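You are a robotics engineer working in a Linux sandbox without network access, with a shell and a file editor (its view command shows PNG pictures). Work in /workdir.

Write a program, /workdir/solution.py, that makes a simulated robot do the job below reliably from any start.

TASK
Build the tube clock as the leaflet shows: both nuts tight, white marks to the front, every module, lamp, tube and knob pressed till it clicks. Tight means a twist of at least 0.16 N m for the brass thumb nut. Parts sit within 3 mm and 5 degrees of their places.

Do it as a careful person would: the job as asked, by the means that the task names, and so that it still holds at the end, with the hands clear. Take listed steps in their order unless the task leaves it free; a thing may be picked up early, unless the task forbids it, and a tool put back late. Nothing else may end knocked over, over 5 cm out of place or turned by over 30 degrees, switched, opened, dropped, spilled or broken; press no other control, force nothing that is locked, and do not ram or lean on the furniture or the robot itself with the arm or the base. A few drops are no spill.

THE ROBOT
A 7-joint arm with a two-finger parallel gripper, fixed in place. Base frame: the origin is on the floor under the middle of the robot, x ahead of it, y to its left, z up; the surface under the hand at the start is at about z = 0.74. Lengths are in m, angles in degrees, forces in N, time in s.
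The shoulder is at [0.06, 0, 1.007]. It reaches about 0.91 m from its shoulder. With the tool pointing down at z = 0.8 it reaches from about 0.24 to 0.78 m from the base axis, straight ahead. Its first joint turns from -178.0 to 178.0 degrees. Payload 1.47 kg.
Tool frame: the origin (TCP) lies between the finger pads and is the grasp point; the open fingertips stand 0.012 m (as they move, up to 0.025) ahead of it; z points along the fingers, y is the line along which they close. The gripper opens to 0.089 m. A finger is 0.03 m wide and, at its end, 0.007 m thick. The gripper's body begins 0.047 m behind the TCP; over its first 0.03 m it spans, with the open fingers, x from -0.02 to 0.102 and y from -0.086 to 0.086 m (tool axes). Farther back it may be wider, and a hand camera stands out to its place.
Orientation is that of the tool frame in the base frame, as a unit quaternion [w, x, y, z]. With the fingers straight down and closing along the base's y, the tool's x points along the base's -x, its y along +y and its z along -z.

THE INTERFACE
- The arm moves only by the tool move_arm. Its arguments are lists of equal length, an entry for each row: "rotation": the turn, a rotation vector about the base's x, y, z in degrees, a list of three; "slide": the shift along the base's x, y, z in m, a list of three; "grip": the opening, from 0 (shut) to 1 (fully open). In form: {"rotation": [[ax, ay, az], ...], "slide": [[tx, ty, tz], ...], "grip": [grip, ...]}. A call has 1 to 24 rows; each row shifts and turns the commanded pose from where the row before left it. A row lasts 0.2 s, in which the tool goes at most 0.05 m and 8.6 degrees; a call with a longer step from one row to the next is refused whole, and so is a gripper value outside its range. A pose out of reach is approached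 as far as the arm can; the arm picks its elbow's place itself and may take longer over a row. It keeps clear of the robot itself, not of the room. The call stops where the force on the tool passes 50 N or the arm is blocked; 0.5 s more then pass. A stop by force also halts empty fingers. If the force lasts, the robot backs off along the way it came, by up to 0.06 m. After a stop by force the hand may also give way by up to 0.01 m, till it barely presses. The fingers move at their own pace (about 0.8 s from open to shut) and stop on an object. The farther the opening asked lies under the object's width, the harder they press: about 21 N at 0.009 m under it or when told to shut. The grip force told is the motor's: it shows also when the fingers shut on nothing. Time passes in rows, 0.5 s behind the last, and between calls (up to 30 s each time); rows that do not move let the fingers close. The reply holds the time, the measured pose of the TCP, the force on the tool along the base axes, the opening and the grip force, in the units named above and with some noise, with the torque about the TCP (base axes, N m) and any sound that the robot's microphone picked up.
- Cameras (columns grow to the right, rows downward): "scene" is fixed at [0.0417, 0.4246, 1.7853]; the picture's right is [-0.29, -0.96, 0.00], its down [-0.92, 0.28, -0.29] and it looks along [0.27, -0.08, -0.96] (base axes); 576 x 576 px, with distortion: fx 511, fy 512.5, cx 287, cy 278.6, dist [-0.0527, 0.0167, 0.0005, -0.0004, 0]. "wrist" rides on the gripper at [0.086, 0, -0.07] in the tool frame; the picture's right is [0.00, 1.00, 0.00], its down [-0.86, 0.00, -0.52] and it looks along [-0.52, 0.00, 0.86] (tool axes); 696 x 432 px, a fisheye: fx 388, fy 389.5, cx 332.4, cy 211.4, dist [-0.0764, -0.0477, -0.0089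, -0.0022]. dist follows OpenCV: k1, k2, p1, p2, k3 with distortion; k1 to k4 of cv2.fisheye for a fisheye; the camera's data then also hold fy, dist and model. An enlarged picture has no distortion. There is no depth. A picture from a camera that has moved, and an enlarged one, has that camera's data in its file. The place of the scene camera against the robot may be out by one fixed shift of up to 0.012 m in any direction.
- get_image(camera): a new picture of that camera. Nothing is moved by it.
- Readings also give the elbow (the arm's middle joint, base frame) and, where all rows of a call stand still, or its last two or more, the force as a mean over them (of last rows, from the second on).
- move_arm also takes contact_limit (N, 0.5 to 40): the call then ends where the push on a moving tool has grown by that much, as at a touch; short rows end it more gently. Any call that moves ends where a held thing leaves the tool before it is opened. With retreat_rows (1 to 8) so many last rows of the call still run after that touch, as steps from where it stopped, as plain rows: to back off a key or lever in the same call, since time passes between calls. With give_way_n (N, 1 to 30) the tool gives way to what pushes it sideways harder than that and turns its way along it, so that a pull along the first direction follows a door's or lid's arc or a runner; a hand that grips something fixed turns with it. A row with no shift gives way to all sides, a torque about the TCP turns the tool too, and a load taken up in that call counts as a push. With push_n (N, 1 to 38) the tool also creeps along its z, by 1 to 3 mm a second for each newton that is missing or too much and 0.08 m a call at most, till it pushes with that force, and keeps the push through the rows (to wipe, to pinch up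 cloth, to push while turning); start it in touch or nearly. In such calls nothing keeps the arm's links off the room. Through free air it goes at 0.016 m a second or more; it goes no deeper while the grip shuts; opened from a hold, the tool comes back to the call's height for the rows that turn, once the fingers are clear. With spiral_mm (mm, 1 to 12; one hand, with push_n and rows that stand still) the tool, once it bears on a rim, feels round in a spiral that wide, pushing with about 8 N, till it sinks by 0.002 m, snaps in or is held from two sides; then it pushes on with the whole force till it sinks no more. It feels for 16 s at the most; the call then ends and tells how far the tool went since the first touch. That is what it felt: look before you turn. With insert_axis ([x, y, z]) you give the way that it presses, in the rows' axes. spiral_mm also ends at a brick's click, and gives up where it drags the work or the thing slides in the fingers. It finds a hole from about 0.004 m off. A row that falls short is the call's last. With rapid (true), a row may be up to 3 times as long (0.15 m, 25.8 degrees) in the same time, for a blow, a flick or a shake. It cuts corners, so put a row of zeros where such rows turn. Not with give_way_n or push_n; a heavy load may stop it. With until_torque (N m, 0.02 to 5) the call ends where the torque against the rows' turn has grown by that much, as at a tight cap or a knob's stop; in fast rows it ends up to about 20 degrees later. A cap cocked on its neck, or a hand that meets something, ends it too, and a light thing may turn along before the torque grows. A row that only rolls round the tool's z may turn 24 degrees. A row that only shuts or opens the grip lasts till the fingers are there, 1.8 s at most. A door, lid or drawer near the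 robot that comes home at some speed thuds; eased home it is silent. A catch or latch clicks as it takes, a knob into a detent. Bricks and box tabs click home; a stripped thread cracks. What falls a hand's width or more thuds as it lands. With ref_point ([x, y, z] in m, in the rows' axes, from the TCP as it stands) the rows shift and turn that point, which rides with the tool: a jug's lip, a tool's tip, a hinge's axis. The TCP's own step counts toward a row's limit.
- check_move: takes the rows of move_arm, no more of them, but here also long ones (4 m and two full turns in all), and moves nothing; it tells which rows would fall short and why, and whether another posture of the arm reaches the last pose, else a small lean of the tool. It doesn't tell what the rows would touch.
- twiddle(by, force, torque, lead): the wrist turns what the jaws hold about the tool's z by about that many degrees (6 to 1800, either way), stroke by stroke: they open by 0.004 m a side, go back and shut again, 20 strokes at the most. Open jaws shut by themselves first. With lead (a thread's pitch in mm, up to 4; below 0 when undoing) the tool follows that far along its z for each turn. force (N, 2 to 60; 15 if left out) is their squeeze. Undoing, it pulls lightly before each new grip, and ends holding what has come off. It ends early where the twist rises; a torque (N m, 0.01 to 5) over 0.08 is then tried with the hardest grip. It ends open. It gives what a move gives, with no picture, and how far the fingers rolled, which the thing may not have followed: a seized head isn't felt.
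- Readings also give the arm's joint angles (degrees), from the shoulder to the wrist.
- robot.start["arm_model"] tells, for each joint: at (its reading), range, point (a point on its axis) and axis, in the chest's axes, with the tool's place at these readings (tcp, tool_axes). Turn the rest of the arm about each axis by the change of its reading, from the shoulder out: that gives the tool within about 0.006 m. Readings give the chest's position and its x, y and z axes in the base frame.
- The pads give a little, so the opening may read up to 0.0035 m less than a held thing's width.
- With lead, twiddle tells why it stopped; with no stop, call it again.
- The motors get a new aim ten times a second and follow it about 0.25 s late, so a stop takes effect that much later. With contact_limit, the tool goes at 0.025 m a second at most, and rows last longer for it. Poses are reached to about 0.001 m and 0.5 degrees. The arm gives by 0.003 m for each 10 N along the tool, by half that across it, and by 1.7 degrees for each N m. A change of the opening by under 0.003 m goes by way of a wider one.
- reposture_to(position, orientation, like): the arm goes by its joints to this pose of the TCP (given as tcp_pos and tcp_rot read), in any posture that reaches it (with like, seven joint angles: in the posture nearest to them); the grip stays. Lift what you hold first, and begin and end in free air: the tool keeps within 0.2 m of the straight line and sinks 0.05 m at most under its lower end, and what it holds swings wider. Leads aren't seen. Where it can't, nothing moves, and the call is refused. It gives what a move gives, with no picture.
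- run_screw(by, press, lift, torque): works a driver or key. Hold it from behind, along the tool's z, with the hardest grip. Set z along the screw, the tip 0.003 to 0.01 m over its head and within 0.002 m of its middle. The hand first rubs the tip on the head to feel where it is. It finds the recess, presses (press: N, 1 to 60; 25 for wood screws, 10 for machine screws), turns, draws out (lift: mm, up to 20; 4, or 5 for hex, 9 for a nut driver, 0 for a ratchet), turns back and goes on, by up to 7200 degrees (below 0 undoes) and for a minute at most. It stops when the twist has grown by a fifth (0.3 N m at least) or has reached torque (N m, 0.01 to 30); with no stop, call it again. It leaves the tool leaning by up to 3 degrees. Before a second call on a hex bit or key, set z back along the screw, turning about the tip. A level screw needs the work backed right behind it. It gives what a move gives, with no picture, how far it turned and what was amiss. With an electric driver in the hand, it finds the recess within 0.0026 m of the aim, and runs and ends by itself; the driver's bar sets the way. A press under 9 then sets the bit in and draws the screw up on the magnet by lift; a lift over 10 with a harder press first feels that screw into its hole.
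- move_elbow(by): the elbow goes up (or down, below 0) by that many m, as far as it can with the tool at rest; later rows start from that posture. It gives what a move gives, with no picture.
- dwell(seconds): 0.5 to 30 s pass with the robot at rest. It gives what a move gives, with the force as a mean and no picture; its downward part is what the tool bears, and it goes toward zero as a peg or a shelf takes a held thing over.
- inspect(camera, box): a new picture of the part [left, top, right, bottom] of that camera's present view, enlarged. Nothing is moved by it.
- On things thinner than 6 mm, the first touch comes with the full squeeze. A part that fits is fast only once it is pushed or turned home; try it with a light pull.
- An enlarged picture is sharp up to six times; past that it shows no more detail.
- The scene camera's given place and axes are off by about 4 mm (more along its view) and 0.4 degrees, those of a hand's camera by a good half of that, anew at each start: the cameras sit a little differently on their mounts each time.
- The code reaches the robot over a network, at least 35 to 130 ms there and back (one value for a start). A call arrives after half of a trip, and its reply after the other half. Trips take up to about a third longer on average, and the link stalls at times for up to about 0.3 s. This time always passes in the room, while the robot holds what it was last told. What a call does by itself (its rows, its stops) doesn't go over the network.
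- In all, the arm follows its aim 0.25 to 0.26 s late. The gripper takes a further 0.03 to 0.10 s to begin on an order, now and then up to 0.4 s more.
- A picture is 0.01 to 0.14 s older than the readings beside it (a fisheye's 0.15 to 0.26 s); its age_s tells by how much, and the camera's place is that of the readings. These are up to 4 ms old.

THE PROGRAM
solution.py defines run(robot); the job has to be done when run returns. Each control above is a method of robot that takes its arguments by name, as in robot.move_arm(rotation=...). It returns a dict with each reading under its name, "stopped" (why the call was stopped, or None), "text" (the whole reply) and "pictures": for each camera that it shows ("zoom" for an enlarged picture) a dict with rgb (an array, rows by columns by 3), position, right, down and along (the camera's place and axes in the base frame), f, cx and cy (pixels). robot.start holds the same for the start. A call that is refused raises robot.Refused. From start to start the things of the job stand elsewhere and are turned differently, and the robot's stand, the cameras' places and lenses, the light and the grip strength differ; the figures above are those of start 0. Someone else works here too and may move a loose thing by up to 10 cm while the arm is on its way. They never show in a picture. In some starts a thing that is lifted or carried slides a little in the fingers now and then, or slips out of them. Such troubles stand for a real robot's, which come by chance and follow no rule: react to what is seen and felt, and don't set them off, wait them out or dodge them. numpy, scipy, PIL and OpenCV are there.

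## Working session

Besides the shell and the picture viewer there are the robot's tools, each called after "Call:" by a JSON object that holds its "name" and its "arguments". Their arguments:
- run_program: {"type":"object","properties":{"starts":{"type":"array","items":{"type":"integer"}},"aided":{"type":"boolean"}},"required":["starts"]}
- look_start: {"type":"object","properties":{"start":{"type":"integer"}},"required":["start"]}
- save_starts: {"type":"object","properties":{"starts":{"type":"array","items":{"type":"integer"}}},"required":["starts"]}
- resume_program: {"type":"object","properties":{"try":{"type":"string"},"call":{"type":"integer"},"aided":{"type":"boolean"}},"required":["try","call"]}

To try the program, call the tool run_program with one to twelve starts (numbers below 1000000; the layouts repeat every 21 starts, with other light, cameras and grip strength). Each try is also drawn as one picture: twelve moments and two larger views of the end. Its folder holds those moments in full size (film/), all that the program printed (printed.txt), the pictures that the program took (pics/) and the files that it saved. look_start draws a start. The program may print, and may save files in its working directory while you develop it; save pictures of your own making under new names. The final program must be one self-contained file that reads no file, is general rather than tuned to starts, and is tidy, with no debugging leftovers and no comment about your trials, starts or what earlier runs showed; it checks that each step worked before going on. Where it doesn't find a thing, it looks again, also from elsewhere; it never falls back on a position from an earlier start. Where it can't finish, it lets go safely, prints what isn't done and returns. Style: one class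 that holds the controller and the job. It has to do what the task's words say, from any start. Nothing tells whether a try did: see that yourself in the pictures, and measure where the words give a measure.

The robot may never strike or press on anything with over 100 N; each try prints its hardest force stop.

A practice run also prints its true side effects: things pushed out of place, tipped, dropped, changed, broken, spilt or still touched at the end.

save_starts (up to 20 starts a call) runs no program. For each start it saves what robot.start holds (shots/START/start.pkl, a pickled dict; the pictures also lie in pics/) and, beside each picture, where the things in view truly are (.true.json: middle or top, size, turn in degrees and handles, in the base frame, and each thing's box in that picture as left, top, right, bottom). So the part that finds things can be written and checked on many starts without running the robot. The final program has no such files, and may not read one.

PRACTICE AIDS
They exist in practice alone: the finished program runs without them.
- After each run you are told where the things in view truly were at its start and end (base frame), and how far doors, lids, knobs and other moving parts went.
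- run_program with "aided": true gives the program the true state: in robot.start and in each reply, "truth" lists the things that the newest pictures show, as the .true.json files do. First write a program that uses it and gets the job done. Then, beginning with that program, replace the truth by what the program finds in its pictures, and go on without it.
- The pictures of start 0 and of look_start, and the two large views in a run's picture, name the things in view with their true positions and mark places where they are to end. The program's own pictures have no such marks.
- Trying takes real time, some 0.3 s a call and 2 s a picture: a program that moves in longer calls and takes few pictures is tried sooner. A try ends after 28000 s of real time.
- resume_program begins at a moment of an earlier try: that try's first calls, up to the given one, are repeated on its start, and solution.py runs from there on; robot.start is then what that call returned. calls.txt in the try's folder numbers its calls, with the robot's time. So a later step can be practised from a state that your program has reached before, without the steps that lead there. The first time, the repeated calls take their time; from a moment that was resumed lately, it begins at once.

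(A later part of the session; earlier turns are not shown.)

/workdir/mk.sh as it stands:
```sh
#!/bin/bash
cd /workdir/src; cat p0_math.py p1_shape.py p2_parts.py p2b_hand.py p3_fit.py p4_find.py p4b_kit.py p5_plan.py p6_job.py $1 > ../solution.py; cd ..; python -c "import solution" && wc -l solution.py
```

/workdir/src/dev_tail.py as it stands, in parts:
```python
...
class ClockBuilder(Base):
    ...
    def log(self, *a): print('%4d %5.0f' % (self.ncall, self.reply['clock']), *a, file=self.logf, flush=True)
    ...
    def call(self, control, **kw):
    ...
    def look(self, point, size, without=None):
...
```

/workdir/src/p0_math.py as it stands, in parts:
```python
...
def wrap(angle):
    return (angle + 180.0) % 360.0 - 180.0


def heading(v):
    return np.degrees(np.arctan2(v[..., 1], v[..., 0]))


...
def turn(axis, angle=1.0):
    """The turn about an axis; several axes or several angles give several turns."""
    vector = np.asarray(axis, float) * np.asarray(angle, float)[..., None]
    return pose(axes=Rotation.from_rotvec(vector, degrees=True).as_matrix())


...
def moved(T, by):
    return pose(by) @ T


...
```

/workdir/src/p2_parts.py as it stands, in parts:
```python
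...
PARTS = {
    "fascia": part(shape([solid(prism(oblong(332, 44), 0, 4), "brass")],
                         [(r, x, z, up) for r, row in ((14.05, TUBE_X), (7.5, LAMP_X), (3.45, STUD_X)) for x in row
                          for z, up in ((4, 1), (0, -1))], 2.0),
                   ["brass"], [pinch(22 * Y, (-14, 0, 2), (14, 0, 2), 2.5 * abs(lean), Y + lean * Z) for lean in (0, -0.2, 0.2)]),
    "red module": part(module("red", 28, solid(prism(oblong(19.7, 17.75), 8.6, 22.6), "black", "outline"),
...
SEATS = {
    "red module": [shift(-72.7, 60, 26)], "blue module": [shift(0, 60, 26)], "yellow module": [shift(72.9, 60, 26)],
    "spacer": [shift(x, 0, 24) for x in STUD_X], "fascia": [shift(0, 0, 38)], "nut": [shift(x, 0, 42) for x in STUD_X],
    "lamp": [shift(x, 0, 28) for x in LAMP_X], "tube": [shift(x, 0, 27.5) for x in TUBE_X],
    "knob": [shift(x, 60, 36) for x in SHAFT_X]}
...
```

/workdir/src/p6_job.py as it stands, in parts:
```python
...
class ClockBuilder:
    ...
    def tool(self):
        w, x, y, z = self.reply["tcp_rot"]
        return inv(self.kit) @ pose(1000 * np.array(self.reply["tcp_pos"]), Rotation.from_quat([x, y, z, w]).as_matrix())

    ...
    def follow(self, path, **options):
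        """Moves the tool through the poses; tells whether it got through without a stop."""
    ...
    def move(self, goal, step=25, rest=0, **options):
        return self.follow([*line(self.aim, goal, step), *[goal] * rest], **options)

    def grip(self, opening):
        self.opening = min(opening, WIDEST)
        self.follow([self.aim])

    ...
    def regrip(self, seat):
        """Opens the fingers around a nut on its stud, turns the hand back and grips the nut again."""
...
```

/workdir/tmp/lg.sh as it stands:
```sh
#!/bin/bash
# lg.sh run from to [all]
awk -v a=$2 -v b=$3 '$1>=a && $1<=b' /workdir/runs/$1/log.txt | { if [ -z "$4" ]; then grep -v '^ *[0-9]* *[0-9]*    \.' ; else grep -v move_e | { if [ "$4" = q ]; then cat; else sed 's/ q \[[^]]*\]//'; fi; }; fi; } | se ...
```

```bash
cd /workdir/tmp; python su.py 033 | grep -v '| outreach x[0-9]$' | cut -c1-200 | head -60; grep -h -A12 REVIEW ../runs/033_*/log.txt | grep -E 'SUPPORTS|SITS' | cut -c1-250 | head -20
```

```text
== 033_start58 calls 566 t 1236
   47 tube None | cost 28.32 w25 lean 7>7 tilt 90; outreach x1
   67 tube None | cost 6.49 w25 lean 38>53 tilt 0
   105 blue module | cost 3.88 w23 lean 15>15 tilt 0
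   123 yellow module | no direct plan; cost 18.70 w44 lean 2>2 tilt 32
   143 yellow module | cost 4.89 w16 lean 32>0 tilt 0
   183 spacer [152. | no direct plan; cost 9.17 w14 lean 53>38 tilt 180
   470 tube [18. | slid 1.4 0.3 -2.7
== 033_start59 calls 477 t 994
== 033_start60 calls 515 t 1070
   53 red module | no direct plan; cost 21.04 w44 lean 5>5 tilt 32; outreach x2
   75 red module | cost 4.61 w20 lean 33>0 tilt 0
   97 blue module | cost 3.44 w23 lean 15>15 tilt 0
   168 fascia [ | slid -0.2 0.1 -3.1
== 033_start61 calls 537 t 1155
   52 tube None | cost 5.92 w25 lean 38>53 tilt 0; outreach x2
   111 yellow module | cost 6.61 w44 lean 10>23 tilt 0
   256 nut [-152. | RECOVER : the nut has slipped
   397 tube [78. | slid 0.4 -0. -2.4
   449 tube [-78. | slid 1.2 0.4 -4.2; outreach x1
== 033_start63 calls 526 t 1104
   49 tube None | cost 6.20 w25 lean 38>53 tilt 0; outreach x1
   89 blue module | cost 3.44 w23 lean 15>15 tilt 0
   107 yellow module | no direct plan; cost 7.35 w44 lean 17>15 tilt 0
== 033_start64 calls 505 t 1057
   69 blue module | cost 7.20 w23 lean 30>30 tilt 0
   126 spacer [152. | no direct plan; cost 5.69 w14 lean 37>37 tilt 0
 565  1234  SUPPORTS red  0.51 blue 0.76 yell 0.60 nut 0.66 nut 0.70 lamp 0.78 lamp 0.76 tube 0.71 tube 0.71 tube 0.75 tube 0.73 tube 0.74 tube 0.74 knob 0.49 knob 0.61
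 476   993  SUPPORTS red  0.67 blue 0.70 yell 0.51 nut 0.71 nut 0.68 lamp 0.57 lamp 0.62 tube 0.62 tube 0.69 tube 0.61 tube 0.67 tube 0.65 tube 0.66 knob 0.54 knob 0.59
 514  1069  SUPPORTS red  0.55 blue 0.66 yell 0.59 nut 0.67 nut 0.63 lamp 0.64 lamp 0.57 tube 0.71 tube 0.67 tube 0.63 tube 0.63 tube 0.57 tube 0.62 knob 0.53 knob 0.52
 536  1154  SUPPORTS red  0.50 blue 0.67 yell 0.55 nut 0.75 nut 0.74 lamp 0.63 lamp 0.65 tube 0.63 tube 0.59 tube 0.65 tube 0.62 tube 0.63 tube 0.63 knob 0.58 knob 0.64
 525  1102  SUPPORTS red  0.63 blue 0.75 yell 0.55 nut 0.66 nut 0.70 lamp 0.69 lamp 0.73 tube 0.72 tube 0.69 tube 0.72 tube 0.75 tube 0.73 tube 0.73 knob 0.58 knob 0.70
 504  1056  SUPPORTS red  0.59 blue 0.41 yell 0.63 nut 0.62 nut 0.73 lamp 0.64 lamp 0.72 tube 0.60 tube 0.60 tube 0.66 tube 0.71 tube 0.70 tube 0.68 knob 0.41 knob 0.68
```

```bash
cd /workdir; for s in 58 59 60 61 63 64; do grep -h "until_torque': 0.[12][0-9]" runs/033_start$s/log.txt | sed -e 's/ q \[[^]]*\]//' -e 's/  */ /g' | cut -c1-200; done | head -24; grep -c . runs/033_start61/calls.txt; tmp/lg.sh 033_start61 256 285 all | cut -c1-200 | head -40
```

```text
 306 722 . move_a 24 {'until_torque': 0.26} [151.9 0.2 71.8] lean 0 F [ 0.1 0.4 -0.2] Mz 0.11 w 23.7 part [151.6 0.5 41.8]
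 311 729 . move_a 24 {'until_torque': 0.21} [151.1 0.1 69.9] lean 0 F [0. 0.1 0.4] Mz -0.09 w 22.9 stopped in row 9: the torque grew by the amount asked; the c part [150.7 0.1 39.9]
 383 858 . move_a 24 {'until_torque': 0.26} [-152. -0.1 70. ] lean 0 F [ 0.6 -0.8 -0.3] Mz -0.04 w 23.6 stopped in row 15: the torque grew by the amount asked; the part [-153.2 -0.3 41.5]
 224 497 . move_a 24 {'until_torque': 0.26} [153.1 -0.6 69.5] lean 0 F [-1.1 -0.4 -0.2] Mz -0.10 w 23.0 stopped in row 10: the torque grew by the amount asked; the part [152.7 -0.5 41.2]
 295 621 . move_a 24 {'until_torque': 0.26} [-152. 0.2 70.1] lean 0 F [ 0.2 -0.8 0.8] Mz -0.10 w 23.2 stopped in row 9: the torque grew by the amount asked; the c part [-152.7 -0.1 40.2]
 252 563 . move_a 24 {'until_torque': 0.26} [152.7 0.1 71.5] lean 0 F [-0.5 -0.6 0. ] Mz -0.10 w 23.6 stopped in row 8: the torque grew by the amount asked; the c part [153. -0.2 42.7]
 323 687 . move_a 24 {'until_torque': 0.26} [-152. -0. 72.] lean 0 F [-1.2 0.9 0.4] Mz -0.03 w 23.6 stopped in row 17: the torque grew by the amount asked; the part [-152.1 0. 42.3]
 253 583 . move_a 24 {'until_torque': 0.26} [152. -0.3 71.4] lean 0 F [-0.4 0.8 0.8] Mz -0.05 w 23.0 stopped in row 11: the torque grew by the amount asked; the part [151.9 -0.2 43.8]
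 343 751 . move_a 24 {'until_torque': 0.26} [-151.2 -0.3 71.9] lean 0 F [ 0.2 -1.5 1. ] Mz -0.04 w 23.2 stopped in row 11: the torque grew by the amount asked; the part [-151.3 -0.2 45.1]
 266 596 . move_a 24 {'until_torque': 0.26} [151.5 -0.4 71.1] lean 0 F [-0.6 -1.6 -1. ] Mz -0.06 w 23.3 stopped in row 9: the torque grew by the amount asked; the c part [151.3 -0.6 42.3]
 337 720 . move_a 24 {'until_torque': 0.26} [-152.5 -0.5 72. ] lean 0 F [-0.6 0.6 0.5] Mz -0.05 w 23.7 stopped in row 14: the torque grew by the amount asked; the part [-151.6 -0.3 42.4]
 244 550 . move_a 24 {'until_torque': 0.26} [152.3 -0.7 71.4] lean 0 F [-0.4 0.2 -0.1] Mz -0.06 w 23.5 stopped in row 5: the torque grew by the amount asked; the c part [153. -0.5 43.2]
 317 675 . move_a 24 {'until_torque': 0.26} [-152.9 -0.4 70.4] lean 0 F [-0.6 -1.3 0.4] Mz -0.10 w 23.3 stopped in row 6: the torque grew by the amount asked; the c part [-152.8 -0.3 44.1]
537
 256 586 look [152. 0. 50.] 54 TRUE brass thumb nu [152. -0.6 50.3] tilt 0 yaw 121
 256 586 SITS True
 256 586 ATTEMPT nut [-152. 0. 42.] real 1204
 256 586 EXAMINE nut [ 309.9 -107.4 8. ] tilt 0 yaw -83
 257 592 . move_a 24 [ 270. -104. 130.5] lean 6 F [-0.2 -0.4 -1.1] Mz 0.01 w 88.6 
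 258 595 . move_a 12 [ 318.9 -145.1 142.8] lean 9 F [-0.3 0.6 0.3] Mz -0.01 w 88.6 
 259 595 look [ 309.9 -107.4 8. ] 54 TRUE brass thumb nu [ 309.5 -107.6 8.3] tilt 0 yaw -0
 259 595 SEEN nut [ 309.6 -107.7 8. ] tilt 0 yaw -84 sup 0.82 mark 0.00 views 1
 259 595 PLAN 0.4s cost 0.05 w 24 gap 6.5 tip [0. 0. 3.] lean 0 -> 0 cam 51 -> 120 to nut [-152. 0. 50.] tilt 0 yaw -15
 260 601 . move_a 22 [ 310.2 -107.1 56.5] lean 0 F [ 0.1 -0.3 -0.7] Mz -0.02 w 37.0 
 261 601 look [ 309.6 -107.7 8. ] 54 TRUE brass thumb nu [ 309.5 -107.6 8.3] tilt 0 yaw -0
 262 603 . move_a 1 [ 308.9 -105.8 45.5] lean 1 F [-0.1 0. -0.1] Mz 0.02 w 37.0 
 263 604 . move_a 4 {cl4} [ 309.6 -108. 27.4] lean 1 F [-0.1 -0.1 -0.9] Mz 0.00 w 37.0 
 264 605 . move_a 1 [ 309.6 -108. 27.4] lean 1 F [ 0.1 -0.1 0.5] Mz -0.02 w 23.6 
 265 606 . move_a 1 [ 309.6 -108. 27.5] lean 1 F [ 1.1 -0.5 0.4] Mz 0.01 w 23.6 
 265 606 PICKED nut [ 309.7 -107.2 7.4] tilt 1 yaw -84
 266 608 . move_a 5 {cl15} [ 309.9 -107.1 44.1] lean 1 F [-0.2 -0.2 0. ] Mz -0.02 w 23.6 part [ 310.7 -106.9 16. ]
 267 611 . move_a 24 [175. -75.6 96.3] lean 1 F [-2.3 0.9 0. ] Mz -0.04 w 0.0 stopped in row 11: the held thing left the tool; the command part [175.4 -75.2 68.2]
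 267 611 RECOVER : the nut has slipped
 268 612 . move_a 1 [178.4 -76.5 97. ] lean 1 F [-0.1 0.2 -1.6] Mz -0.01 w 7.9 
 269 614 . move_a 5 [177.4 -76. 140.5] lean 1 F [-0.6 0.2 0.2] Mz 0.01 w 7.9 
 270 618 . move_a 17 [ 205.9 -128.2 261.8] lean 6 F [-0.3 0.4 -0.3] Mz -0.01 w 88.6 
 271 618 look [ 309.9 -107.4 0. ] 330 TRUE brass thumb nu [255.1 -94.1 8.3] tilt 0 yaw 44
 272 621 . move_a 9 [ 286. -118.9 282.7] lean 11 F [-0.4 -0.5 0. ] Mz -0.03 w 88.6 
 273 621 look [ 309.9 -107.4 0. ] 330 TRUE brass thumb nu [255.1 -94.1 8.3] tilt 0 yaw 44
 274 627 . move_a 24 [ 314.1 -176.6 268.6] lean 5 F [-0.4 -0.7 0.1] Mz -0.02 w 88.6 
 275 631 . move_a 18 [ 333.4 -214. 259.9] lean 6 F [ 0.3 0.4 -0.1] Mz 0.02 w 88.6 
 276 631 look [ 309.9 -107.4 0. ] 330 TRUE brass thumb nu [255.1 -94.1 8.3] tilt 0 yaw 44
 276 631 ADD nut [255.2 -94.2 7.8] tilt 2 yaw 158 sup 0.74 mark 0.00
 276 631 ATTEMPT nut [-152. 0. 42.] real 1256
 276 631 EXAMINE nut [255.2 -94.2 7.8] tilt 2 yaw 158
 277 637 . move_a 9 [ 269.8 -131.1 141.6] lean 9 F [-0.6 0.4 0.4] Mz 0.01 w 88.6 
 278 637 look [255.2 -94.2 7.8] 54 TRUE brass thumb nu [255.1 -94.1 8.3] tilt 0 yaw 44
 278 637 SEEN nut [255. -95.1 9.5] tilt 0 yaw 158 sup 0.81 mark 0.00 views 1
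 278 637 PLAN 0.3s cost 0.05 w 24 gap 6.5 tip [0. 0. 3.] lean 0 -> 0 cam 68 -> 120 to nut [-152. 0. 50.] tilt 0 yaw -150
 279 644 . move_a 24 [255.6 -95.2 57.1] lean 0 F [-0.5 -0.1 -0.6] Mz -0.01 w 36.7 
 280 644 look [255. -95.1 9.5] 54 TRUE brass thumb nu [255.1 -94.1 8.3] tilt 0 yaw 44
 281 645 . move_a 1 [254.6 -93.8 44.6] lean 2 F [-0. -0.1 -0.1] Mz -0.02 w 36.7 
 282 646 . move_a 4 {cl4} [255.6 -94.6 26.3] lean 2 F [ 0.3 0.4 -0.7] Mz -0.04 w 36.7 
 283 647 . move_a 1 [255.6 -94.4 26.6] lean 2 F [0.2 0.5 0.5] Mz 0.02 w 24.2 
```

View /workdir/runs/033_start61/film.png

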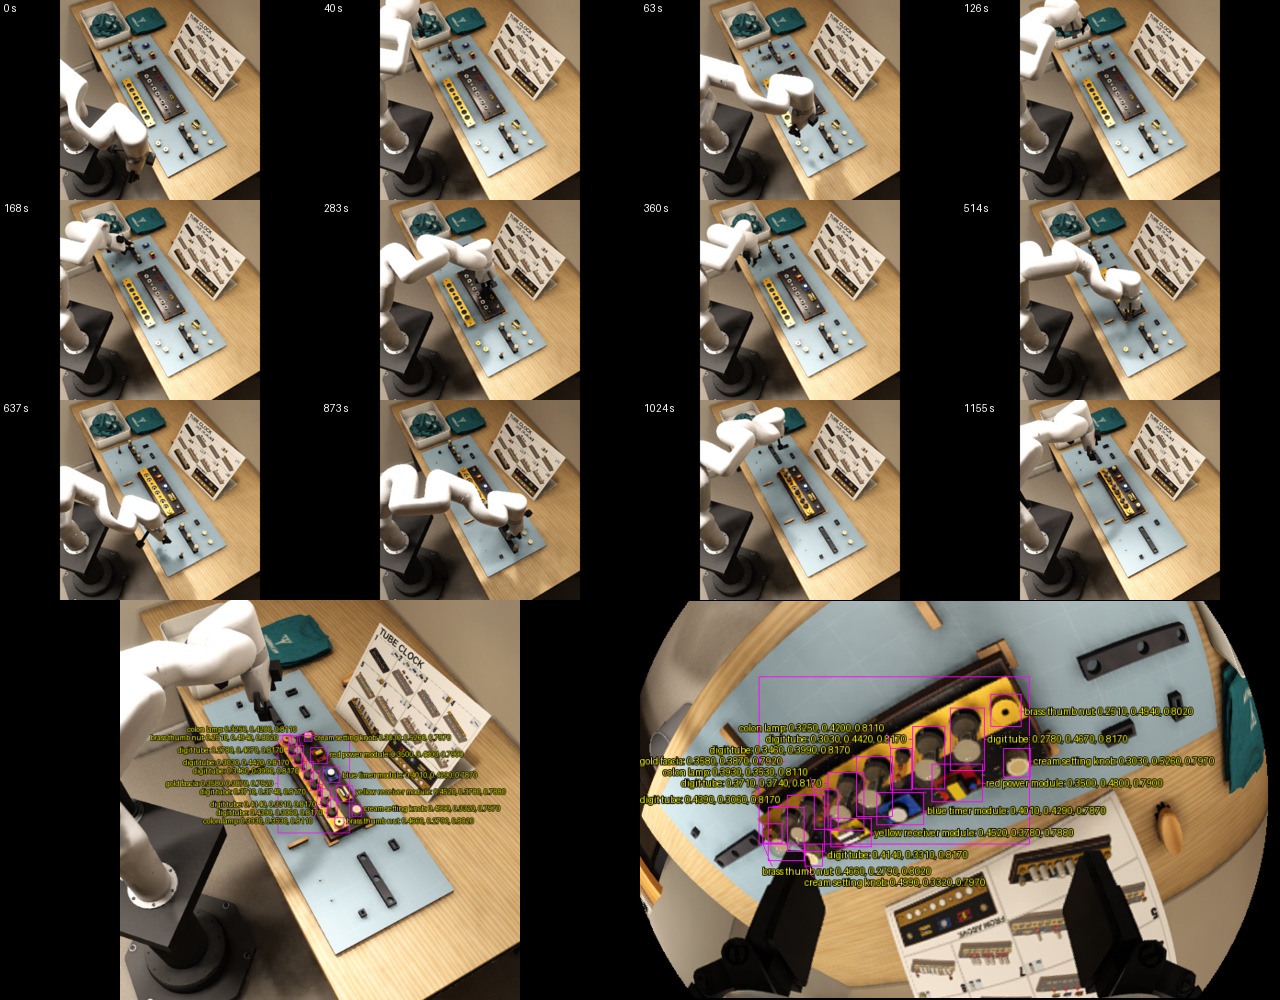

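```bash
cd /workdir; cat src/dev_exp.py; sed -n '304,313p' runs/033_start58/calls.txt | cut -c1-300; ls runs/033_start58/state_*; tmp/lg.sh 033_start58 296 316 all | cut -c1-200
```

```text
Logged = ClockBuilder
class ClockBuilder(Logged):
    def build(self):
        def at(x, y, z, lean, w=20):
            return shift(x, y, z) @ turn(Y, lean) @ DOWN @ shift(z=-finger_reach(w))
        def tip(): return apply(self.tool(), finger_reach(self.width()) * Z)
        def rep(s): self.log('X', s, tip(), 'lean %.1f' % lean_of(self.tool()), np.array(self.reply['wrist_force']) @ self.kit[:3, :3], str(self.reply['stopped'])[:30])
        self.view(np.array([-450, -90, 0.]), 200, 250, -60, 25)
        self.opening = 20
        self.travel(at(-432, -100, 90, 12)); self.move(at(-432, -100, 8, 12), 5, contact_limit=3); rep('down')
        self.move(at(-432, -100, -3, 12), 1, contact_limit=2); rep('mat top')
        self.move(at(-434, -100, 9, 12), 3, rest=2)
        self.move(at(-452, -100, 9, 12), 1, contact_limit=2); rep('wall')
        self.move(moved(self.aim, -5 * X), 0.5, contact_limit=6); rep('wall 6N')
        self.move(at(-436, -100, 9, 12), 3, rest=2)
        self.move(at(-456, -100, 9, 12), 1, contact_limit=2); rep('wall again')
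        x = tip()[0] + 0.4
        self.move(at(x, -100, 9, 12), 3, rest=2)
        self.move(at(x, -100, -9, 12), 1, contact_limit=2); rep('down along the wall')
        self.move(moved(self.aim, 5 * X), 0.5, contact_limit=2); rep('mat edge')
        self.move(moved(self.aim, (0, 0, 90)), 10)
        self.view(np.array([-450, -90, 0.]), 200, 250, -60, 25)
304 712.5 s move_arm
305 714.0 s move_arm
306 721.5 s move_arm
307 722.5 s move_arm
308 723.9 s move_arm
309 725.0 s move_arm
310 726.0 s move_arm
311 729.1 s move_arm
312 730.1 s move_arm
313 731.8 s move_arm
runs/033_start58/state_105.pk
runs/033_start58/state_123.pk
runs/033_start58/state_13.pk
runs/033_start58/state_143.pk
runs/033_start58/state_166.pk
runs/033_start58/state_183.pk
runs/033_start58/state_203.pk
runs/033_start58/state_220.pk
runs/033_start58/state_237.pk
runs/033_start58/state_314.pk
runs/033_start58/state_386.pk
runs/033_start58/state_402.pk
runs/033_start58/state_419.pk
runs/033_start58/state_438.pk
runs/033_start58/state_453.pk
runs/033_start58/state_47.pk
runs/033_start58/state_470.pk
runs/033_start58/state_487.pk
runs/033_start58/state_504.pk
runs/033_start58/state_525.pk
runs/033_start58/state_542.pk
runs/033_start58/state_559.pk
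runs/033_start58/state_67.pk
runs/033_start58/state_85.pk
 296 701 . move_a 10 {'until_torque': 0.1} [151.8 0.1 70.1] lean 0 F [-1.6 -1.1 2.8] Mz -0.02 w 24.0 part [152. -0. 40.1]
 297 702 . move_a 1 [151.9 0. 68.9] lean 0 F [-0.2 -0.1 0.3] Mz 0.03 w 34.0 
 298 705 . move_a 11 [151. -0.3 70.4] lean 0 F [-0.7 0.6 0.1] Mz 0.03 w 33.5 
 299 706 . move_a 1 [151.6 -0.3 70.7] lean 0 F [ 0.1 -1.1 -0.9] Mz 0.01 w 23.7 
 300 708 . move_a 1 [151.6 -0.3 70.7] lean 0 F [ 0.2 -0.1 -0.3] Mz 0.02 w 23.7 
 301 709 . move_a 10 {'until_torque': 0.1} [152.2 -0.1 70. ] lean 0 F [2.1 1.9 0.3] Mz -0.03 w 23.5 stopped in row 4: the torque grew by the amount asked; the c part [152. -0.1 40. ]
 302 710 . move_a 1 [151.6 0.6 71.2] lean 0 F [0.6 0.2 0.1] Mz -0.03 w 34.5 
 303 712 . move_a 4 [151.5 0.5 71.9] lean 0 F [ 0.4 -0.8 0.8] Mz -0.01 w 34.5 
 304 712 . move_a 1 [152.4 0.2 71.9] lean 0 F [ 0.6 -1.2 0.5] Mz 0.01 w 23.7 
 305 714 . move_a 1 [152.2 0.2 71.9] lean 0 F [0.9 0.2 0. ] Mz 0.01 w 23.7 
 306 722 . move_a 24 {'until_torque': 0.26} [151.9 0.2 71.8] lean 0 F [ 0.1 0.4 -0.2] Mz 0.11 w 23.7 part [151.6 0.5 41.8]
 307 722 . move_a 1 [151.8 0.1 71.7] lean 0 F [0.9 0.4 0. ] Mz -0.03 w 34.0 
 308 724 . move_a 4 [151.9 -0.3 70.7] lean 0 F [-0.2 -0.5 0.5] Mz 0.00 w 34.0 
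 309 725 . move_a 1 [151.9 -0.1 70.6] lean 0 F [0.6 0.6 0.2] Mz -0.01 w 23.9 
 310 726 . move_a 1 [151.7 -0.1 70.5] lean 0 F [0.1 1. 0.1] Mz -0.06 w 23.9 
 311 729 . move_a 24 {'until_torque': 0.21} [151.1 0.1 69.9] lean 0 F [0. 0.1 0.4] Mz -0.09 w 22.9 stopped in row 9: the torque grew by the amount asked; the c part [150.7 0.1 39.9]
 312 730 . move_a 1 [151. 0.2 70.1] lean 0 F [-0.1 0.6 0.2] Mz -0.02 w 37.4 
 313 732 . move_a 5 [151.1 0.4 98.2] lean 0 F [-0.4 0.6 0.1] Mz 0.03 w 37.4 
 314 732 look [152. 0. 50.] 54 TRUE brass thumb nu [151.6 -0.1 50.4] tilt 0 yaw -145
 314 732 SITS True
 314 732 ATTEMPT nut [-152. 0. 42.] real 1394
 314 732 EXAMINE nut [ 309.3 -107.9 7.9] tilt 3 yaw -105
 315 738 . move_a 24 [ 270.8 -104.1 129.5] lean 6 F [-0.2 -0.1 -0.2] Mz 0.01 w 88.4 
 316 741 . move_a 12 [ 320.2 -146.9 142.4] lean 9 F [-0.1 1. -0.3] Mz 0.01 w 88.4 
```

```bash
cd /workdir; cp runs/033_start58/state_314.pk tmp/resume1.pk; cat > src/dev_exp.py <<'EOF'
Logged = ClockBuilder
class ClockBuilder(Logged):
    def build(self):
        seat = SEATS['nut'][1]; self.opening = 34
        self.held = Record(kind='nut', grip=PARTS['nut'].grips[0], grasp=np.eye(4), gap=6.5, mark=0)
        self.regrip(seat)
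        self.look(np.array([152, 0, 50.]), 54)
        for k in range(22):
            self.follow([self.aim @ turn(Z, 0.8 if k < 12 else 3)])
            self.call('dwell', seconds=0.5)
            self.log('X yaw %.1f Mz %.3f' % (heading(self.tool()[:3, 0]), self.reply['ft_torque'][2]), self.reply['grip_force'])
            if k % 3 == 2: self.look(np.array([152, 0, 50.]), 54)
        self.held = None; self.grip(40); self.move(moved(self.aim, 40 * Z))
EOF
./mk.sh "dev_tail.py dev_exp.py"
```

```text
1922 solution.py
```

Call:
{"name": "resume_program", "arguments": {"try": "033_start58", "call": 314, "aided": true}}

```text
start 58: the program ran to its end; ended at 786 s after 59 calls; force stops 0; side effects: none; picture: runs/034_start58/film.png
truly, at the start (base frame, m): brass spacer middle [0.002, 0.562, 0.747], turned 136.0 degrees; brass spacer middle [0.394, 0.612, 0.759], turned -81.0 degrees; gold fascia middle [0.316, 0.344, 0.768], turned -45.0 degrees; brass thumb nut middle [0.495, 0.17, 0.76], turned -45.0 degrees; brass thumb nut middle [0.537, 0.127, 0.76], turned -45.0 degrees; digit tube middle [0.23, 0.612, 0.793], turned -45.0 degrees; digit tube middle [0.247, 0.685, 0.765], turned -45.0 degrees; digit tube middle [0.138, 0.704, 0.793], turned -95.0 degrees; digit tube middle [0.583, 0.258, 0.793], turned -25.0 degrees; digit tube middle [0.629, 0.212, 0.793], turned -115.0 degrees; digit tube middle [0.675, 0.166, 0.793], turned -45.0 degrees; colon lamp middle [0.088, 0.647, 0.787], turned -45.0 degrees; colon lamp middle [0.619, 0.117, 0.787], turned -45.0 degrees; red power module middle [0.29, 0.679, 0.768], turned -44.0 degrees; blue timer module middle [0.226, 0.743, 0.766], turned 44.0 degrees; yellow receiver module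 middle [0.675, 0.319, 0.762], turned -81.0 degrees
truly, at the end (base frame, m): gold fascia middle [0.394, 0.422, 0.792], turned -45.0 degrees; brass thumb nut middle [0.501, 0.315, 0.802], turned 168.0 degrees; brass thumb nut middle [0.537, 0.127, 0.76], turned -45.0 degrees; digit tube middle [0.23, 0.612, 0.793], turned -45.0 degrees; digit tube middle [0.184, 0.657, 0.793], turned -15.0 degrees; digit tube middle [0.138, 0.704, 0.793], turned -95.0 degrees; digit tube middle [0.583, 0.258, 0.793], turned -25.0 degrees; digit tube middle [0.629, 0.212, 0.793], turned -115.0 degrees; digit tube middle [0.675, 0.166, 0.793], turned -45.0 degrees; colon lamp middle [0.088, 0.647, 0.787], turned -45.0 degrees; colon lamp middle [0.619, 0.117, 0.787], turned -45.0 degrees; red power module middle [0.385, 0.516, 0.79], turned -45.0 degrees; blue timer module middle [0.437, 0.464, 0.787], turned -45.0 degrees; yellow receiver module middle [0.487, 0.413, 0.788], turned -45.0 degrees; cream setting knob middle [0.7, 0.269, 0.761], turned -45.0 degrees; cream setting knob middle [0.738, 0.25, 0.761], turned -118.0 degrees
Not done: nut, lamp, tube, knob.
```

```bash
cd /workdir; rm tmp/resume1.pk; grep -E ' X |look' runs/034_start58/log.txt | cut -c1-140 | head -40
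```

```text
 319   738   look [152.   0.  50.] 54 TRUE brass thumb nu [151.6  -0.1  50.4] tilt 0 yaw -145
 321   740 X yaw -169.9 Mz 0.070 18.9
 323   742 X yaw -170.7 Mz 0.090 19.0
 325   744 X yaw -171.6 Mz 0.100 18.8
 326   744   look [152.   0.  50.] 54 TRUE brass thumb nu [151.6  -0.1  50.4] tilt 0 yaw -145
 328   746 X yaw -172.6 Mz 0.050 19.2
 330   748 X yaw -173.4 Mz 0.070 19.1
 332   750 X yaw -173.9 Mz 0.060 19.6
 333   750   look [152.   0.  50.] 54 TRUE brass thumb nu [151.6  -0.1  50.4] tilt 0 yaw -145
 335   752 X yaw -174.7 Mz 0.050 18.9
 337   754 X yaw -175.7 Mz 0.010 19.4
 339   756 X yaw -176.2 Mz 0.040 18.8
 340   756   look [152.   0.  50.] 54 TRUE brass thumb nu [151.6  -0.1  50.4] tilt 0 yaw -146
 342   758 X yaw -177.1 Mz 0.110 18.9
 344   760 X yaw -178.0 Mz 0.060 19.3
 346   762 X yaw -178.9 Mz 0.100 19.2
 347   762   look [152.   0.  50.] 54 TRUE brass thumb nu [152.3   0.6  50.4] tilt 0 yaw -146
 349   764 X yaw 178.1 Mz 0.010 19.0
 351   766 X yaw 175.1 Mz 0.050 18.6
 353   768 X yaw 172.1 Mz 0.060 18.2
 354   768   look [152.   0.  50.] 54 TRUE brass thumb nu [151.6  -0.1  50.4] tilt 0 yaw -146
 356   770 X yaw 169.2 Mz 0.080 17.9
 358   772 X yaw 166.3 Mz 0.070 18.3
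 360   774 X yaw 163.6 Mz 0.130 18.4
 361   774   look [152.   0.  50.] 54 TRUE brass thumb nu [151.6  -0.1  50.4] tilt 0 yaw -147
 363   776 X yaw 160.2 Mz 0.050 19.0
 365   778 X yaw 157.3 Mz 0.080 19.0
 367   780 X yaw 154.1 Mz 0.110 18.7
 368   780   look [152.   0.  50.] 54 TRUE brass thumb nu [151.6  -0.1  50.4] tilt 0 yaw -147
 370   782 X yaw 151.2 Mz 0.070 19.2
```

```bash
cd /workdir; cp runs/033_start58/state_314.pk tmp/resume1.pk; cat > src/dev_exp.py <<'EOF'
Logged = ClockBuilder
class ClockBuilder(Logged):
    def build(self):
        seat = SEATS['nut'][1]; self.opening = 0; self.aim = self.tool()
        held = self.held = Record(kind='nut', grip=PARTS['nut'].grips[0], grasp=np.eye(4), gap=6.5, mark=0)
        see = lambda: self.look(np.array([152, 0, 50.]), 54)
        see()
        for torque in (0.08, 0.12, 0.15, 0.18, 0.21, 0.24, 0.27, 0.3):
            self.regrip(seat); y = heading(self.tool()[:3, 0]); m = self.reply['ft_torque'][2]
            self.follow(self.aim @ turn(Z, 2.7 * np.arange(1, 25)), until_torque=torque)
            self.log('X', torque, 'turned %.1f Mz %.2f -> %.2f' % (wrap(heading(self.tool()[:3, 0]) - y), m, self.reply['ft_torque'][2]), self.reply['stopped'])
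            see()
        for torque in (0.17, 0.2, 0.25, 0.3):
            self.held = held; self.regrip(seat); self.held = None
            self.call('twiddle', by=90, force=21, torque=torque, lead=1); self.aim = self.tool()
            self.log('X twiddle', torque, self.reply['text'].replace('\n', ' | '))
            see()
        self.held = None; self.grip(40); self.move(moved(self.aim, 40 * Z))
EOF
./mk.sh "dev_tail.py dev_exp.py"
```

```text
1927 solution.py
```

Call:
{"name": "resume_program", "arguments": {"try": "033_start58", "call": 301, "aided": true}}

```text
start 58: the program ran to its end; ended at 839 s after 76 calls; force stops 0; side effects: none; picture: runs/035_start58/film.png
truly, at the start (base frame, m): brass spacer middle [0.002, 0.562, 0.747], turned 136.0 degrees; brass spacer middle [0.394, 0.612, 0.759], turned -81.0 degrees; gold fascia middle [0.316, 0.344, 0.768], turned -45.0 degrees; brass thumb nut middle [0.495, 0.17, 0.76], turned -45.0 degrees; brass thumb nut middle [0.537, 0.127, 0.76], turned -45.0 degrees; digit tube middle [0.23, 0.612, 0.793], turned -45.0 degrees; digit tube middle [0.247, 0.685, 0.765], turned -45.0 degrees; digit tube middle [0.138, 0.704, 0.793], turned -95.0 degrees; digit tube middle [0.583, 0.258, 0.793], turned -25.0 degrees; digit tube middle [0.629, 0.212, 0.793], turned -115.0 degrees; digit tube middle [0.675, 0.166, 0.793], turned -45.0 degrees; colon lamp middle [0.088, 0.647, 0.787], turned -45.0 degrees; colon lamp middle [0.619, 0.117, 0.787], turned -45.0 degrees; red power module middle [0.29, 0.679, 0.768], turned -44.0 degrees; blue timer module middle [0.226, 0.743, 0.766], turned 44.0 degrees; yellow receiver module middle [0.675, 0.319, 0.762], turned -81.0 degrees
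truly, at the end (base frame, m): gold fascia middle [0.393, 0.422, 0.792], turned -45.0 degrees; brass thumb nut middle [0.501, 0.314, 0.802], turned 167.0 degrees; brass thumb nut middle [0.537, 0.127, 0.76], turned -45.0 degrees; digit tube middle [0.23, 0.612, 0.793], turned -45.0 degrees; digit tube middle [0.184, 0.657, 0.793], turned -15.0 degrees; digit tube middle [0.138, 0.704, 0.793], turned -95.0 degrees; digit tube middle [0.583, 0.258, 0.793], turned -25.0 degrees; digit tube middle [0.629, 0.212, 0.793], turned -115.0 degrees; digit tube middle [0.675, 0.166, 0.793], turned -45.0 degrees; colon lamp middle [0.088, 0.647, 0.787], turned -45.0 degrees; colon lamp middle [0.619, 0.117, 0.787], turned -45.0 degrees; red power module middle [0.385, 0.516, 0.79], turned -45.0 degrees; blue timer module middle [0.436, 0.464, 0.787], turned -45.0 degrees; yellow receiver module middle [0.487, 0.413, 0.788], turned -46.0 degrees; cream setting knob middle [0.7, 0.269, 0.761], turned -45.0 degrees; cream setting knob middle [0.738, 0.25, 0.761], turned -118.0 degrees
Not done: nut, lamp, tube, knob.
```

```bash
cd /workdir; grep -E ' X |look' runs/035_start58/log.txt | sed 's/  */ /g' | cut -c1-700 | head -40
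```

```text
 315 709 look [152. 0. 50.] 54 TRUE brass thumb nu [151.6 -0.1 50.4] tilt 0 yaw -139
 320 715 X 0.08 turned -0.7 Mz -0.07 -> -0.11 stopped in row 2: the torque grew by the amount asked; the commanded pose is now the measured one
 321 715 look [152. 0. 50.] 54 TRUE brass thumb nu [151.6 -0.1 50.4] tilt 0 yaw -139
 326 722 X 0.12 turned -12.5 Mz -0.01 -> 0.04 stopped in row 7: the torque grew by the amount asked; the commanded pose is now the measured one
 327 722 look [152. 0. 50.] 54 TRUE brass thumb nu [151.6 -0.1 50.4] tilt 0 yaw -137
 332 728 X 0.15 turned -12.8 Mz 0.00 -> -0.12 stopped in row 7: the torque grew by the amount asked; the commanded pose is now the measured one
 333 728 look [152. 0. 50.] 54 TRUE brass thumb nu [151.6 -0.1 50.4] tilt 0 yaw -137
 338 735 X 0.18 turned -14.5 Mz -0.01 -> -0.14 stopped in row 7: the torque grew by the amount asked; the commanded pose is now the measured one
 339 735 look [152. 0. 50.] 54 TRUE brass thumb nu [151.6 -0.1 50.4] tilt 0 yaw -138
 344 742 X 0.21 turned -17.4 Mz -0.02 -> -0.03 stopped in row 8: the torque grew by the amount asked; the commanded pose is now the measured one
 345 742 look [152. 0. 50.] 54 TRUE brass thumb nu [151.6 -0.1 50.4] tilt 0 yaw -140
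 350 750 X 0.24 turned -21.8 Mz 0.03 -> -0.07 stopped in row 9: the torque grew by the amount asked; the commanded pose is now the measured one
 351 750 look [152. 0. 50.] 54 TRUE brass thumb nu [151.6 -0.1 50.4] tilt 0 yaw -143
 356 761 X 0.27 turned -64.6 Mz -0.05 -> 0.13 None
 357 761 look [152. 0. 50.] 54 TRUE brass thumb nu [151.6 -0.1 50.4] tilt 0 yaw -145
 362 774 X 0.3 turned -64.6 Mz -0.01 -> 0.06 None
 363 774 look [152. 0. 50.] 54 TRUE brass thumb nu [151.6 -0.1 50.4] tilt 0 yaw -146
 368 791 X twiddle 0.17 clock: 791.4 | tcp_pos: [0.5015, 0.3141, 0.8217] | tcp_rot: [0.001, 0.483, 0.876, 0.0] | wrist_force: [0.1, 0.1, -0.2] | mean force: [-0.01, -0.1, 0.14] | ft_torque: [0.02, 0.0, 0.01] | width: 0.0366 | grip_force: 0.0 | joint angles: [40.9, 24.1, -5.9, 110.5, 3.2, 45.6, -89.0] | elbow: [0.1908, 0.1042, 1.2533] | chest position: [0.0, -0.0, 1.0069] | chest axes: [[1.0, 0.0, 0.0], [0.0, 1.0, 0.0], [0.0, 0.0, 1.0]] | fingers rolled: 22.0 | strokes: 2 | stopped: the twist at the wrist rose to the torque asked for
 369 791 look [152. 0. 50.] 54 TRUE brass thumb nu [151.6 -0.1 50.4] tilt 0 yaw -147
 374 809 X twiddle 0.2 clock: 808.9 | tcp_pos: [0.5012, 0.3145, 0.8214] | tcp_rot: [0.001, 0.502, 0.865, 0.0] | wrist_force: [-0.7, 0.1, -0.2] | mean force: [0.19, -0.08, -0.2] | ft_torque: [0.0, -0.02, -0.01] | width: 0.0364 | grip_force: 0.1 | joint angles: [39.6, 24.0, -4.4, 110.6, 2.4, 45.4, -85.9] | elbow: [0.1897, 0.1032, 1.2533] | chest position: [0.0, -0.0, 1.0069] | chest axes: [[1.0, 0.0, 0.0], [0.0, 1.0, 0.0], [0.0, 0.0, 1.0]] | fingers rolled: 22.0 | strokes: 2 | stopped: the twist at the wrist rose to the torque asked for
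 375 809 look [152. 0. 50.] 54 TRUE brass thumb nu [151.6 -0.1 50.4] tilt 0 yaw -147
 380 822 X twiddle 0.25 clock: 822.1 | tcp_pos: [0.5011, 0.3153, 0.8231] | tcp_rot: [-0.001, 0.884, 0.467, 0.001] | wrist_force: [-0.4, 0.1, -0.3] | mean force: [-0.21, 0.05, 0.04] | ft_torque: [-0.01, -0.01, -0.03] | width: 0.036 | grip_force: 0.1 | joint angles: [34.0, 24.0, 1.7, 110.3, -0.7, 45.7, -19.7] | elbow: [0.196, 0.0941, 1.2519] | chest position: [0.0, -0.0, 1.0069] | chest axes: [[1.0, 0.0, 0.0], [0.0, 1.0, 0.0], [0.0, 0.0, 1.0]] | fingers rolled: 90.0 | strokes: 2
 381 822 look [152. 0. 50.] 54 TRUE brass thumb nu [151.6 -0.1 50.4] tilt 0 yaw -148
 386 836 X twiddle 0.3 clock: 835.9 | tcp_pos: [0.5009, 0.3142, 0.8223] | tcp_rot: [0.001, 0.885, 0.466, 0.0] | wrist_force: [0.3, 0.1, -0.9] | mean force: [-0.08, -0.06, -0.21] | ft_torque: [0.0, -0.01, 0.01] | width: 0.0357 | grip_force: 0.0 | joint angles: [26.4, 24.2, 9.9, 110.5, -5.8, 45.8, -16.1] | elbow: [0.2078, 0.0827, 1.2513] | chest position: [0.0, -0.0, 1.0069] | chest axes: [[1.0, 0.0, 0.0], [0.0, 1.0, 0.0], [0.0, 0.0, 1.0]] | fingers rolled: 90.0 | strokes: 2
 387 836 look [152. 0. 50.] 54 TRUE brass thumb nu [152.3 -0.8 50.4] tilt 0 yaw -148
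```

```bash
cd /workdir; cat > src/dev_exp.py <<'EOF'
Logged = ClockBuilder
class ClockBuilder(Logged):
    def build(self):
        seat = SEATS['nut'][1]; self.opening = 0; self.aim = self.tool()
        held = self.held = Record(kind='nut', grip=PARTS['nut'].grips[0], grasp=np.eye(4), gap=6.5, mark=0)
        see = lambda: self.look(np.array([152, 0, 50.]), 54)
        self.follow(self.aim @ turn(Z, -5. * np.arange(1, 10)))
        see()
        for torque in (0.1, 0.13, 0.16, 0.2, 0.24):
            self.held = held; self.regrip(seat); self.held = None
            self.call('twiddle', by=90, force=21, torque=torque, lead=1); self.aim = self.tool()
            self.log('X twiddle', torque, self.reply['text'].split('fingers rolled')[-1].replace('\n', ' | '))
            see()
        self.held = None; self.grip(40); self.move(moved(self.aim, 40 * Z))
EOF
./mk.sh "dev_tail.py dev_exp.py"; grep -h ' HOLD nut' runs/03[0-3]*/log.txt | awk '{print $NF}' | sort -n | tr '\n' ' '
```

```text
1923 solution.py
19.2 19.4 19.7 19.8 21.5 21.6 21.7 23.3 23.5 24.3 24.4 24.5 24.5 24.9 25.0 25.0 25.0 25.1 25.1 25.1 25.2 25.2 25.3 25.4 25.4 25.5 25.5 25.5 25.6 25.9 26.2 26.4 28.1 28.8 
```

Call:
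{"name": "resume_program", "arguments": {"try": "033_start58", "call": 301, "aided": true}}

```text
start 58: the program ran to its end; ended at 799 s after 35 calls; force stops 0; side effects: none; picture: runs/036_start58/film.png
truly, at the start (base frame, m): brass spacer middle [0.002, 0.562, 0.747], turned 136.0 degrees; brass spacer middle [0.394, 0.612, 0.759], turned -81.0 degrees; gold fascia middle [0.316, 0.344, 0.768], turned -45.0 degrees; brass thumb nut middle [0.495, 0.17, 0.76], turned -45.0 degrees; brass thumb nut middle [0.537, 0.127, 0.76], turned -45.0 degrees; digit tube middle [0.23, 0.612, 0.793], turned -45.0 degrees; digit tube middle [0.247, 0.685, 0.765], turned -45.0 degrees; digit tube middle [0.138, 0.704, 0.793], turned -95.0 degrees; digit tube middle [0.583, 0.258, 0.793], turned -25.0 degrees; digit tube middle [0.629, 0.212, 0.793], turned -115.0 degrees; digit tube middle [0.675, 0.166, 0.793], turned -45.0 degrees; colon lamp middle [0.088, 0.647, 0.787], turned -45.0 degrees; colon lamp middle [0.619, 0.117, 0.787], turned -45.0 degrees; red power module middle [0.29, 0.679, 0.768], turned -44.0 degrees; blue timer module middle [0.226, 0.743, 0.766], turned 44.0 degrees; yellow receiver module middle [0.675, 0.319, 0.762], turned -81.0 degrees
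truly, at the end (base frame, m): gold fascia middle [0.393, 0.422, 0.792], turned -45.0 degrees; brass thumb nut middle [0.501, 0.315, 0.802], turned 170.0 degrees; brass thumb nut middle [0.537, 0.127, 0.76], turned -45.0 degrees; digit tube middle [0.23, 0.612, 0.793], turned -45.0 degrees; digit tube middle [0.184, 0.657, 0.793], turned -15.0 degrees; digit tube middle [0.138, 0.704, 0.793], turned -95.0 degrees; digit tube middle [0.583, 0.258, 0.793], turned -25.0 degrees; digit tube middle [0.629, 0.212, 0.793], turned -115.0 degrees; digit tube middle [0.675, 0.166, 0.793], turned -45.0 degrees; colon lamp middle [0.088, 0.647, 0.787], turned -45.0 degrees; colon lamp middle [0.619, 0.117, 0.787], turned -45.0 degrees; red power module middle [0.385, 0.516, 0.79], turned -45.0 degrees; blue timer module middle [0.436, 0.465, 0.787], turned -45.0 degrees; yellow receiver module middle [0.487, 0.413, 0.788], turned -45.0 degrees; cream setting knob middle [0.7, 0.269, 0.761], turned -45.0 degrees; cream setting knob middle [0.738, 0.25, 0.761], turned -118.0 degrees
Not done: nut, lamp, tube, knob.
```

```bash
cd /workdir; rm tmp/resume1.pk; grep -E ' X |look' runs/036_start58/log.txt | sed 's/  */ /g' | cut -c1-300 | head -40
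```

```text
 316 712 look [152. 0. 50.] 54 TRUE brass thumb nu [151.6 -0.1 50.4] tilt 0 yaw -97
 321 730 X twiddle 0.1 : 22.0 | strokes: 2 | stopped: the twist at the wrist rose to the torque asked for
 322 730 look [152. 0. 50.] 54 TRUE brass thumb nu [151.6 -0.1 50.4] tilt 0 yaw -130
 327 745 X twiddle 0.13 : 2.0 | strokes: 2 | stopped: the twist at the wrist rose to the torque asked for
 328 745 look [152. 0. 50.] 54 TRUE brass thumb nu [151.6 -0.1 50.4] tilt 0 yaw -135
 333 761 X twiddle 0.16 : 2.0 | strokes: 2 | stopped: the twist at the wrist rose to the torque asked for
 334 761 look [152. 0. 50.] 54 TRUE brass thumb nu [151.6 -0.1 50.4] tilt 0 yaw -138
 339 778 X twiddle 0.2 : 2.0 | strokes: 2 | stopped: the twist at the wrist rose to the torque asked for
 340 778 look [152. 0. 50.] 54 TRUE brass thumb nu [151.6 -0.1 50.4] tilt 0 yaw -143
 345 795 X twiddle 0.24 : 21.0 | strokes: 2 | stopped: the twist at the wrist rose to the torque asked for
 346 795 look [152. 0. 50.] 54 TRUE brass thumb nu [151.6 -0.1 50.4] tilt 0 yaw -145
```

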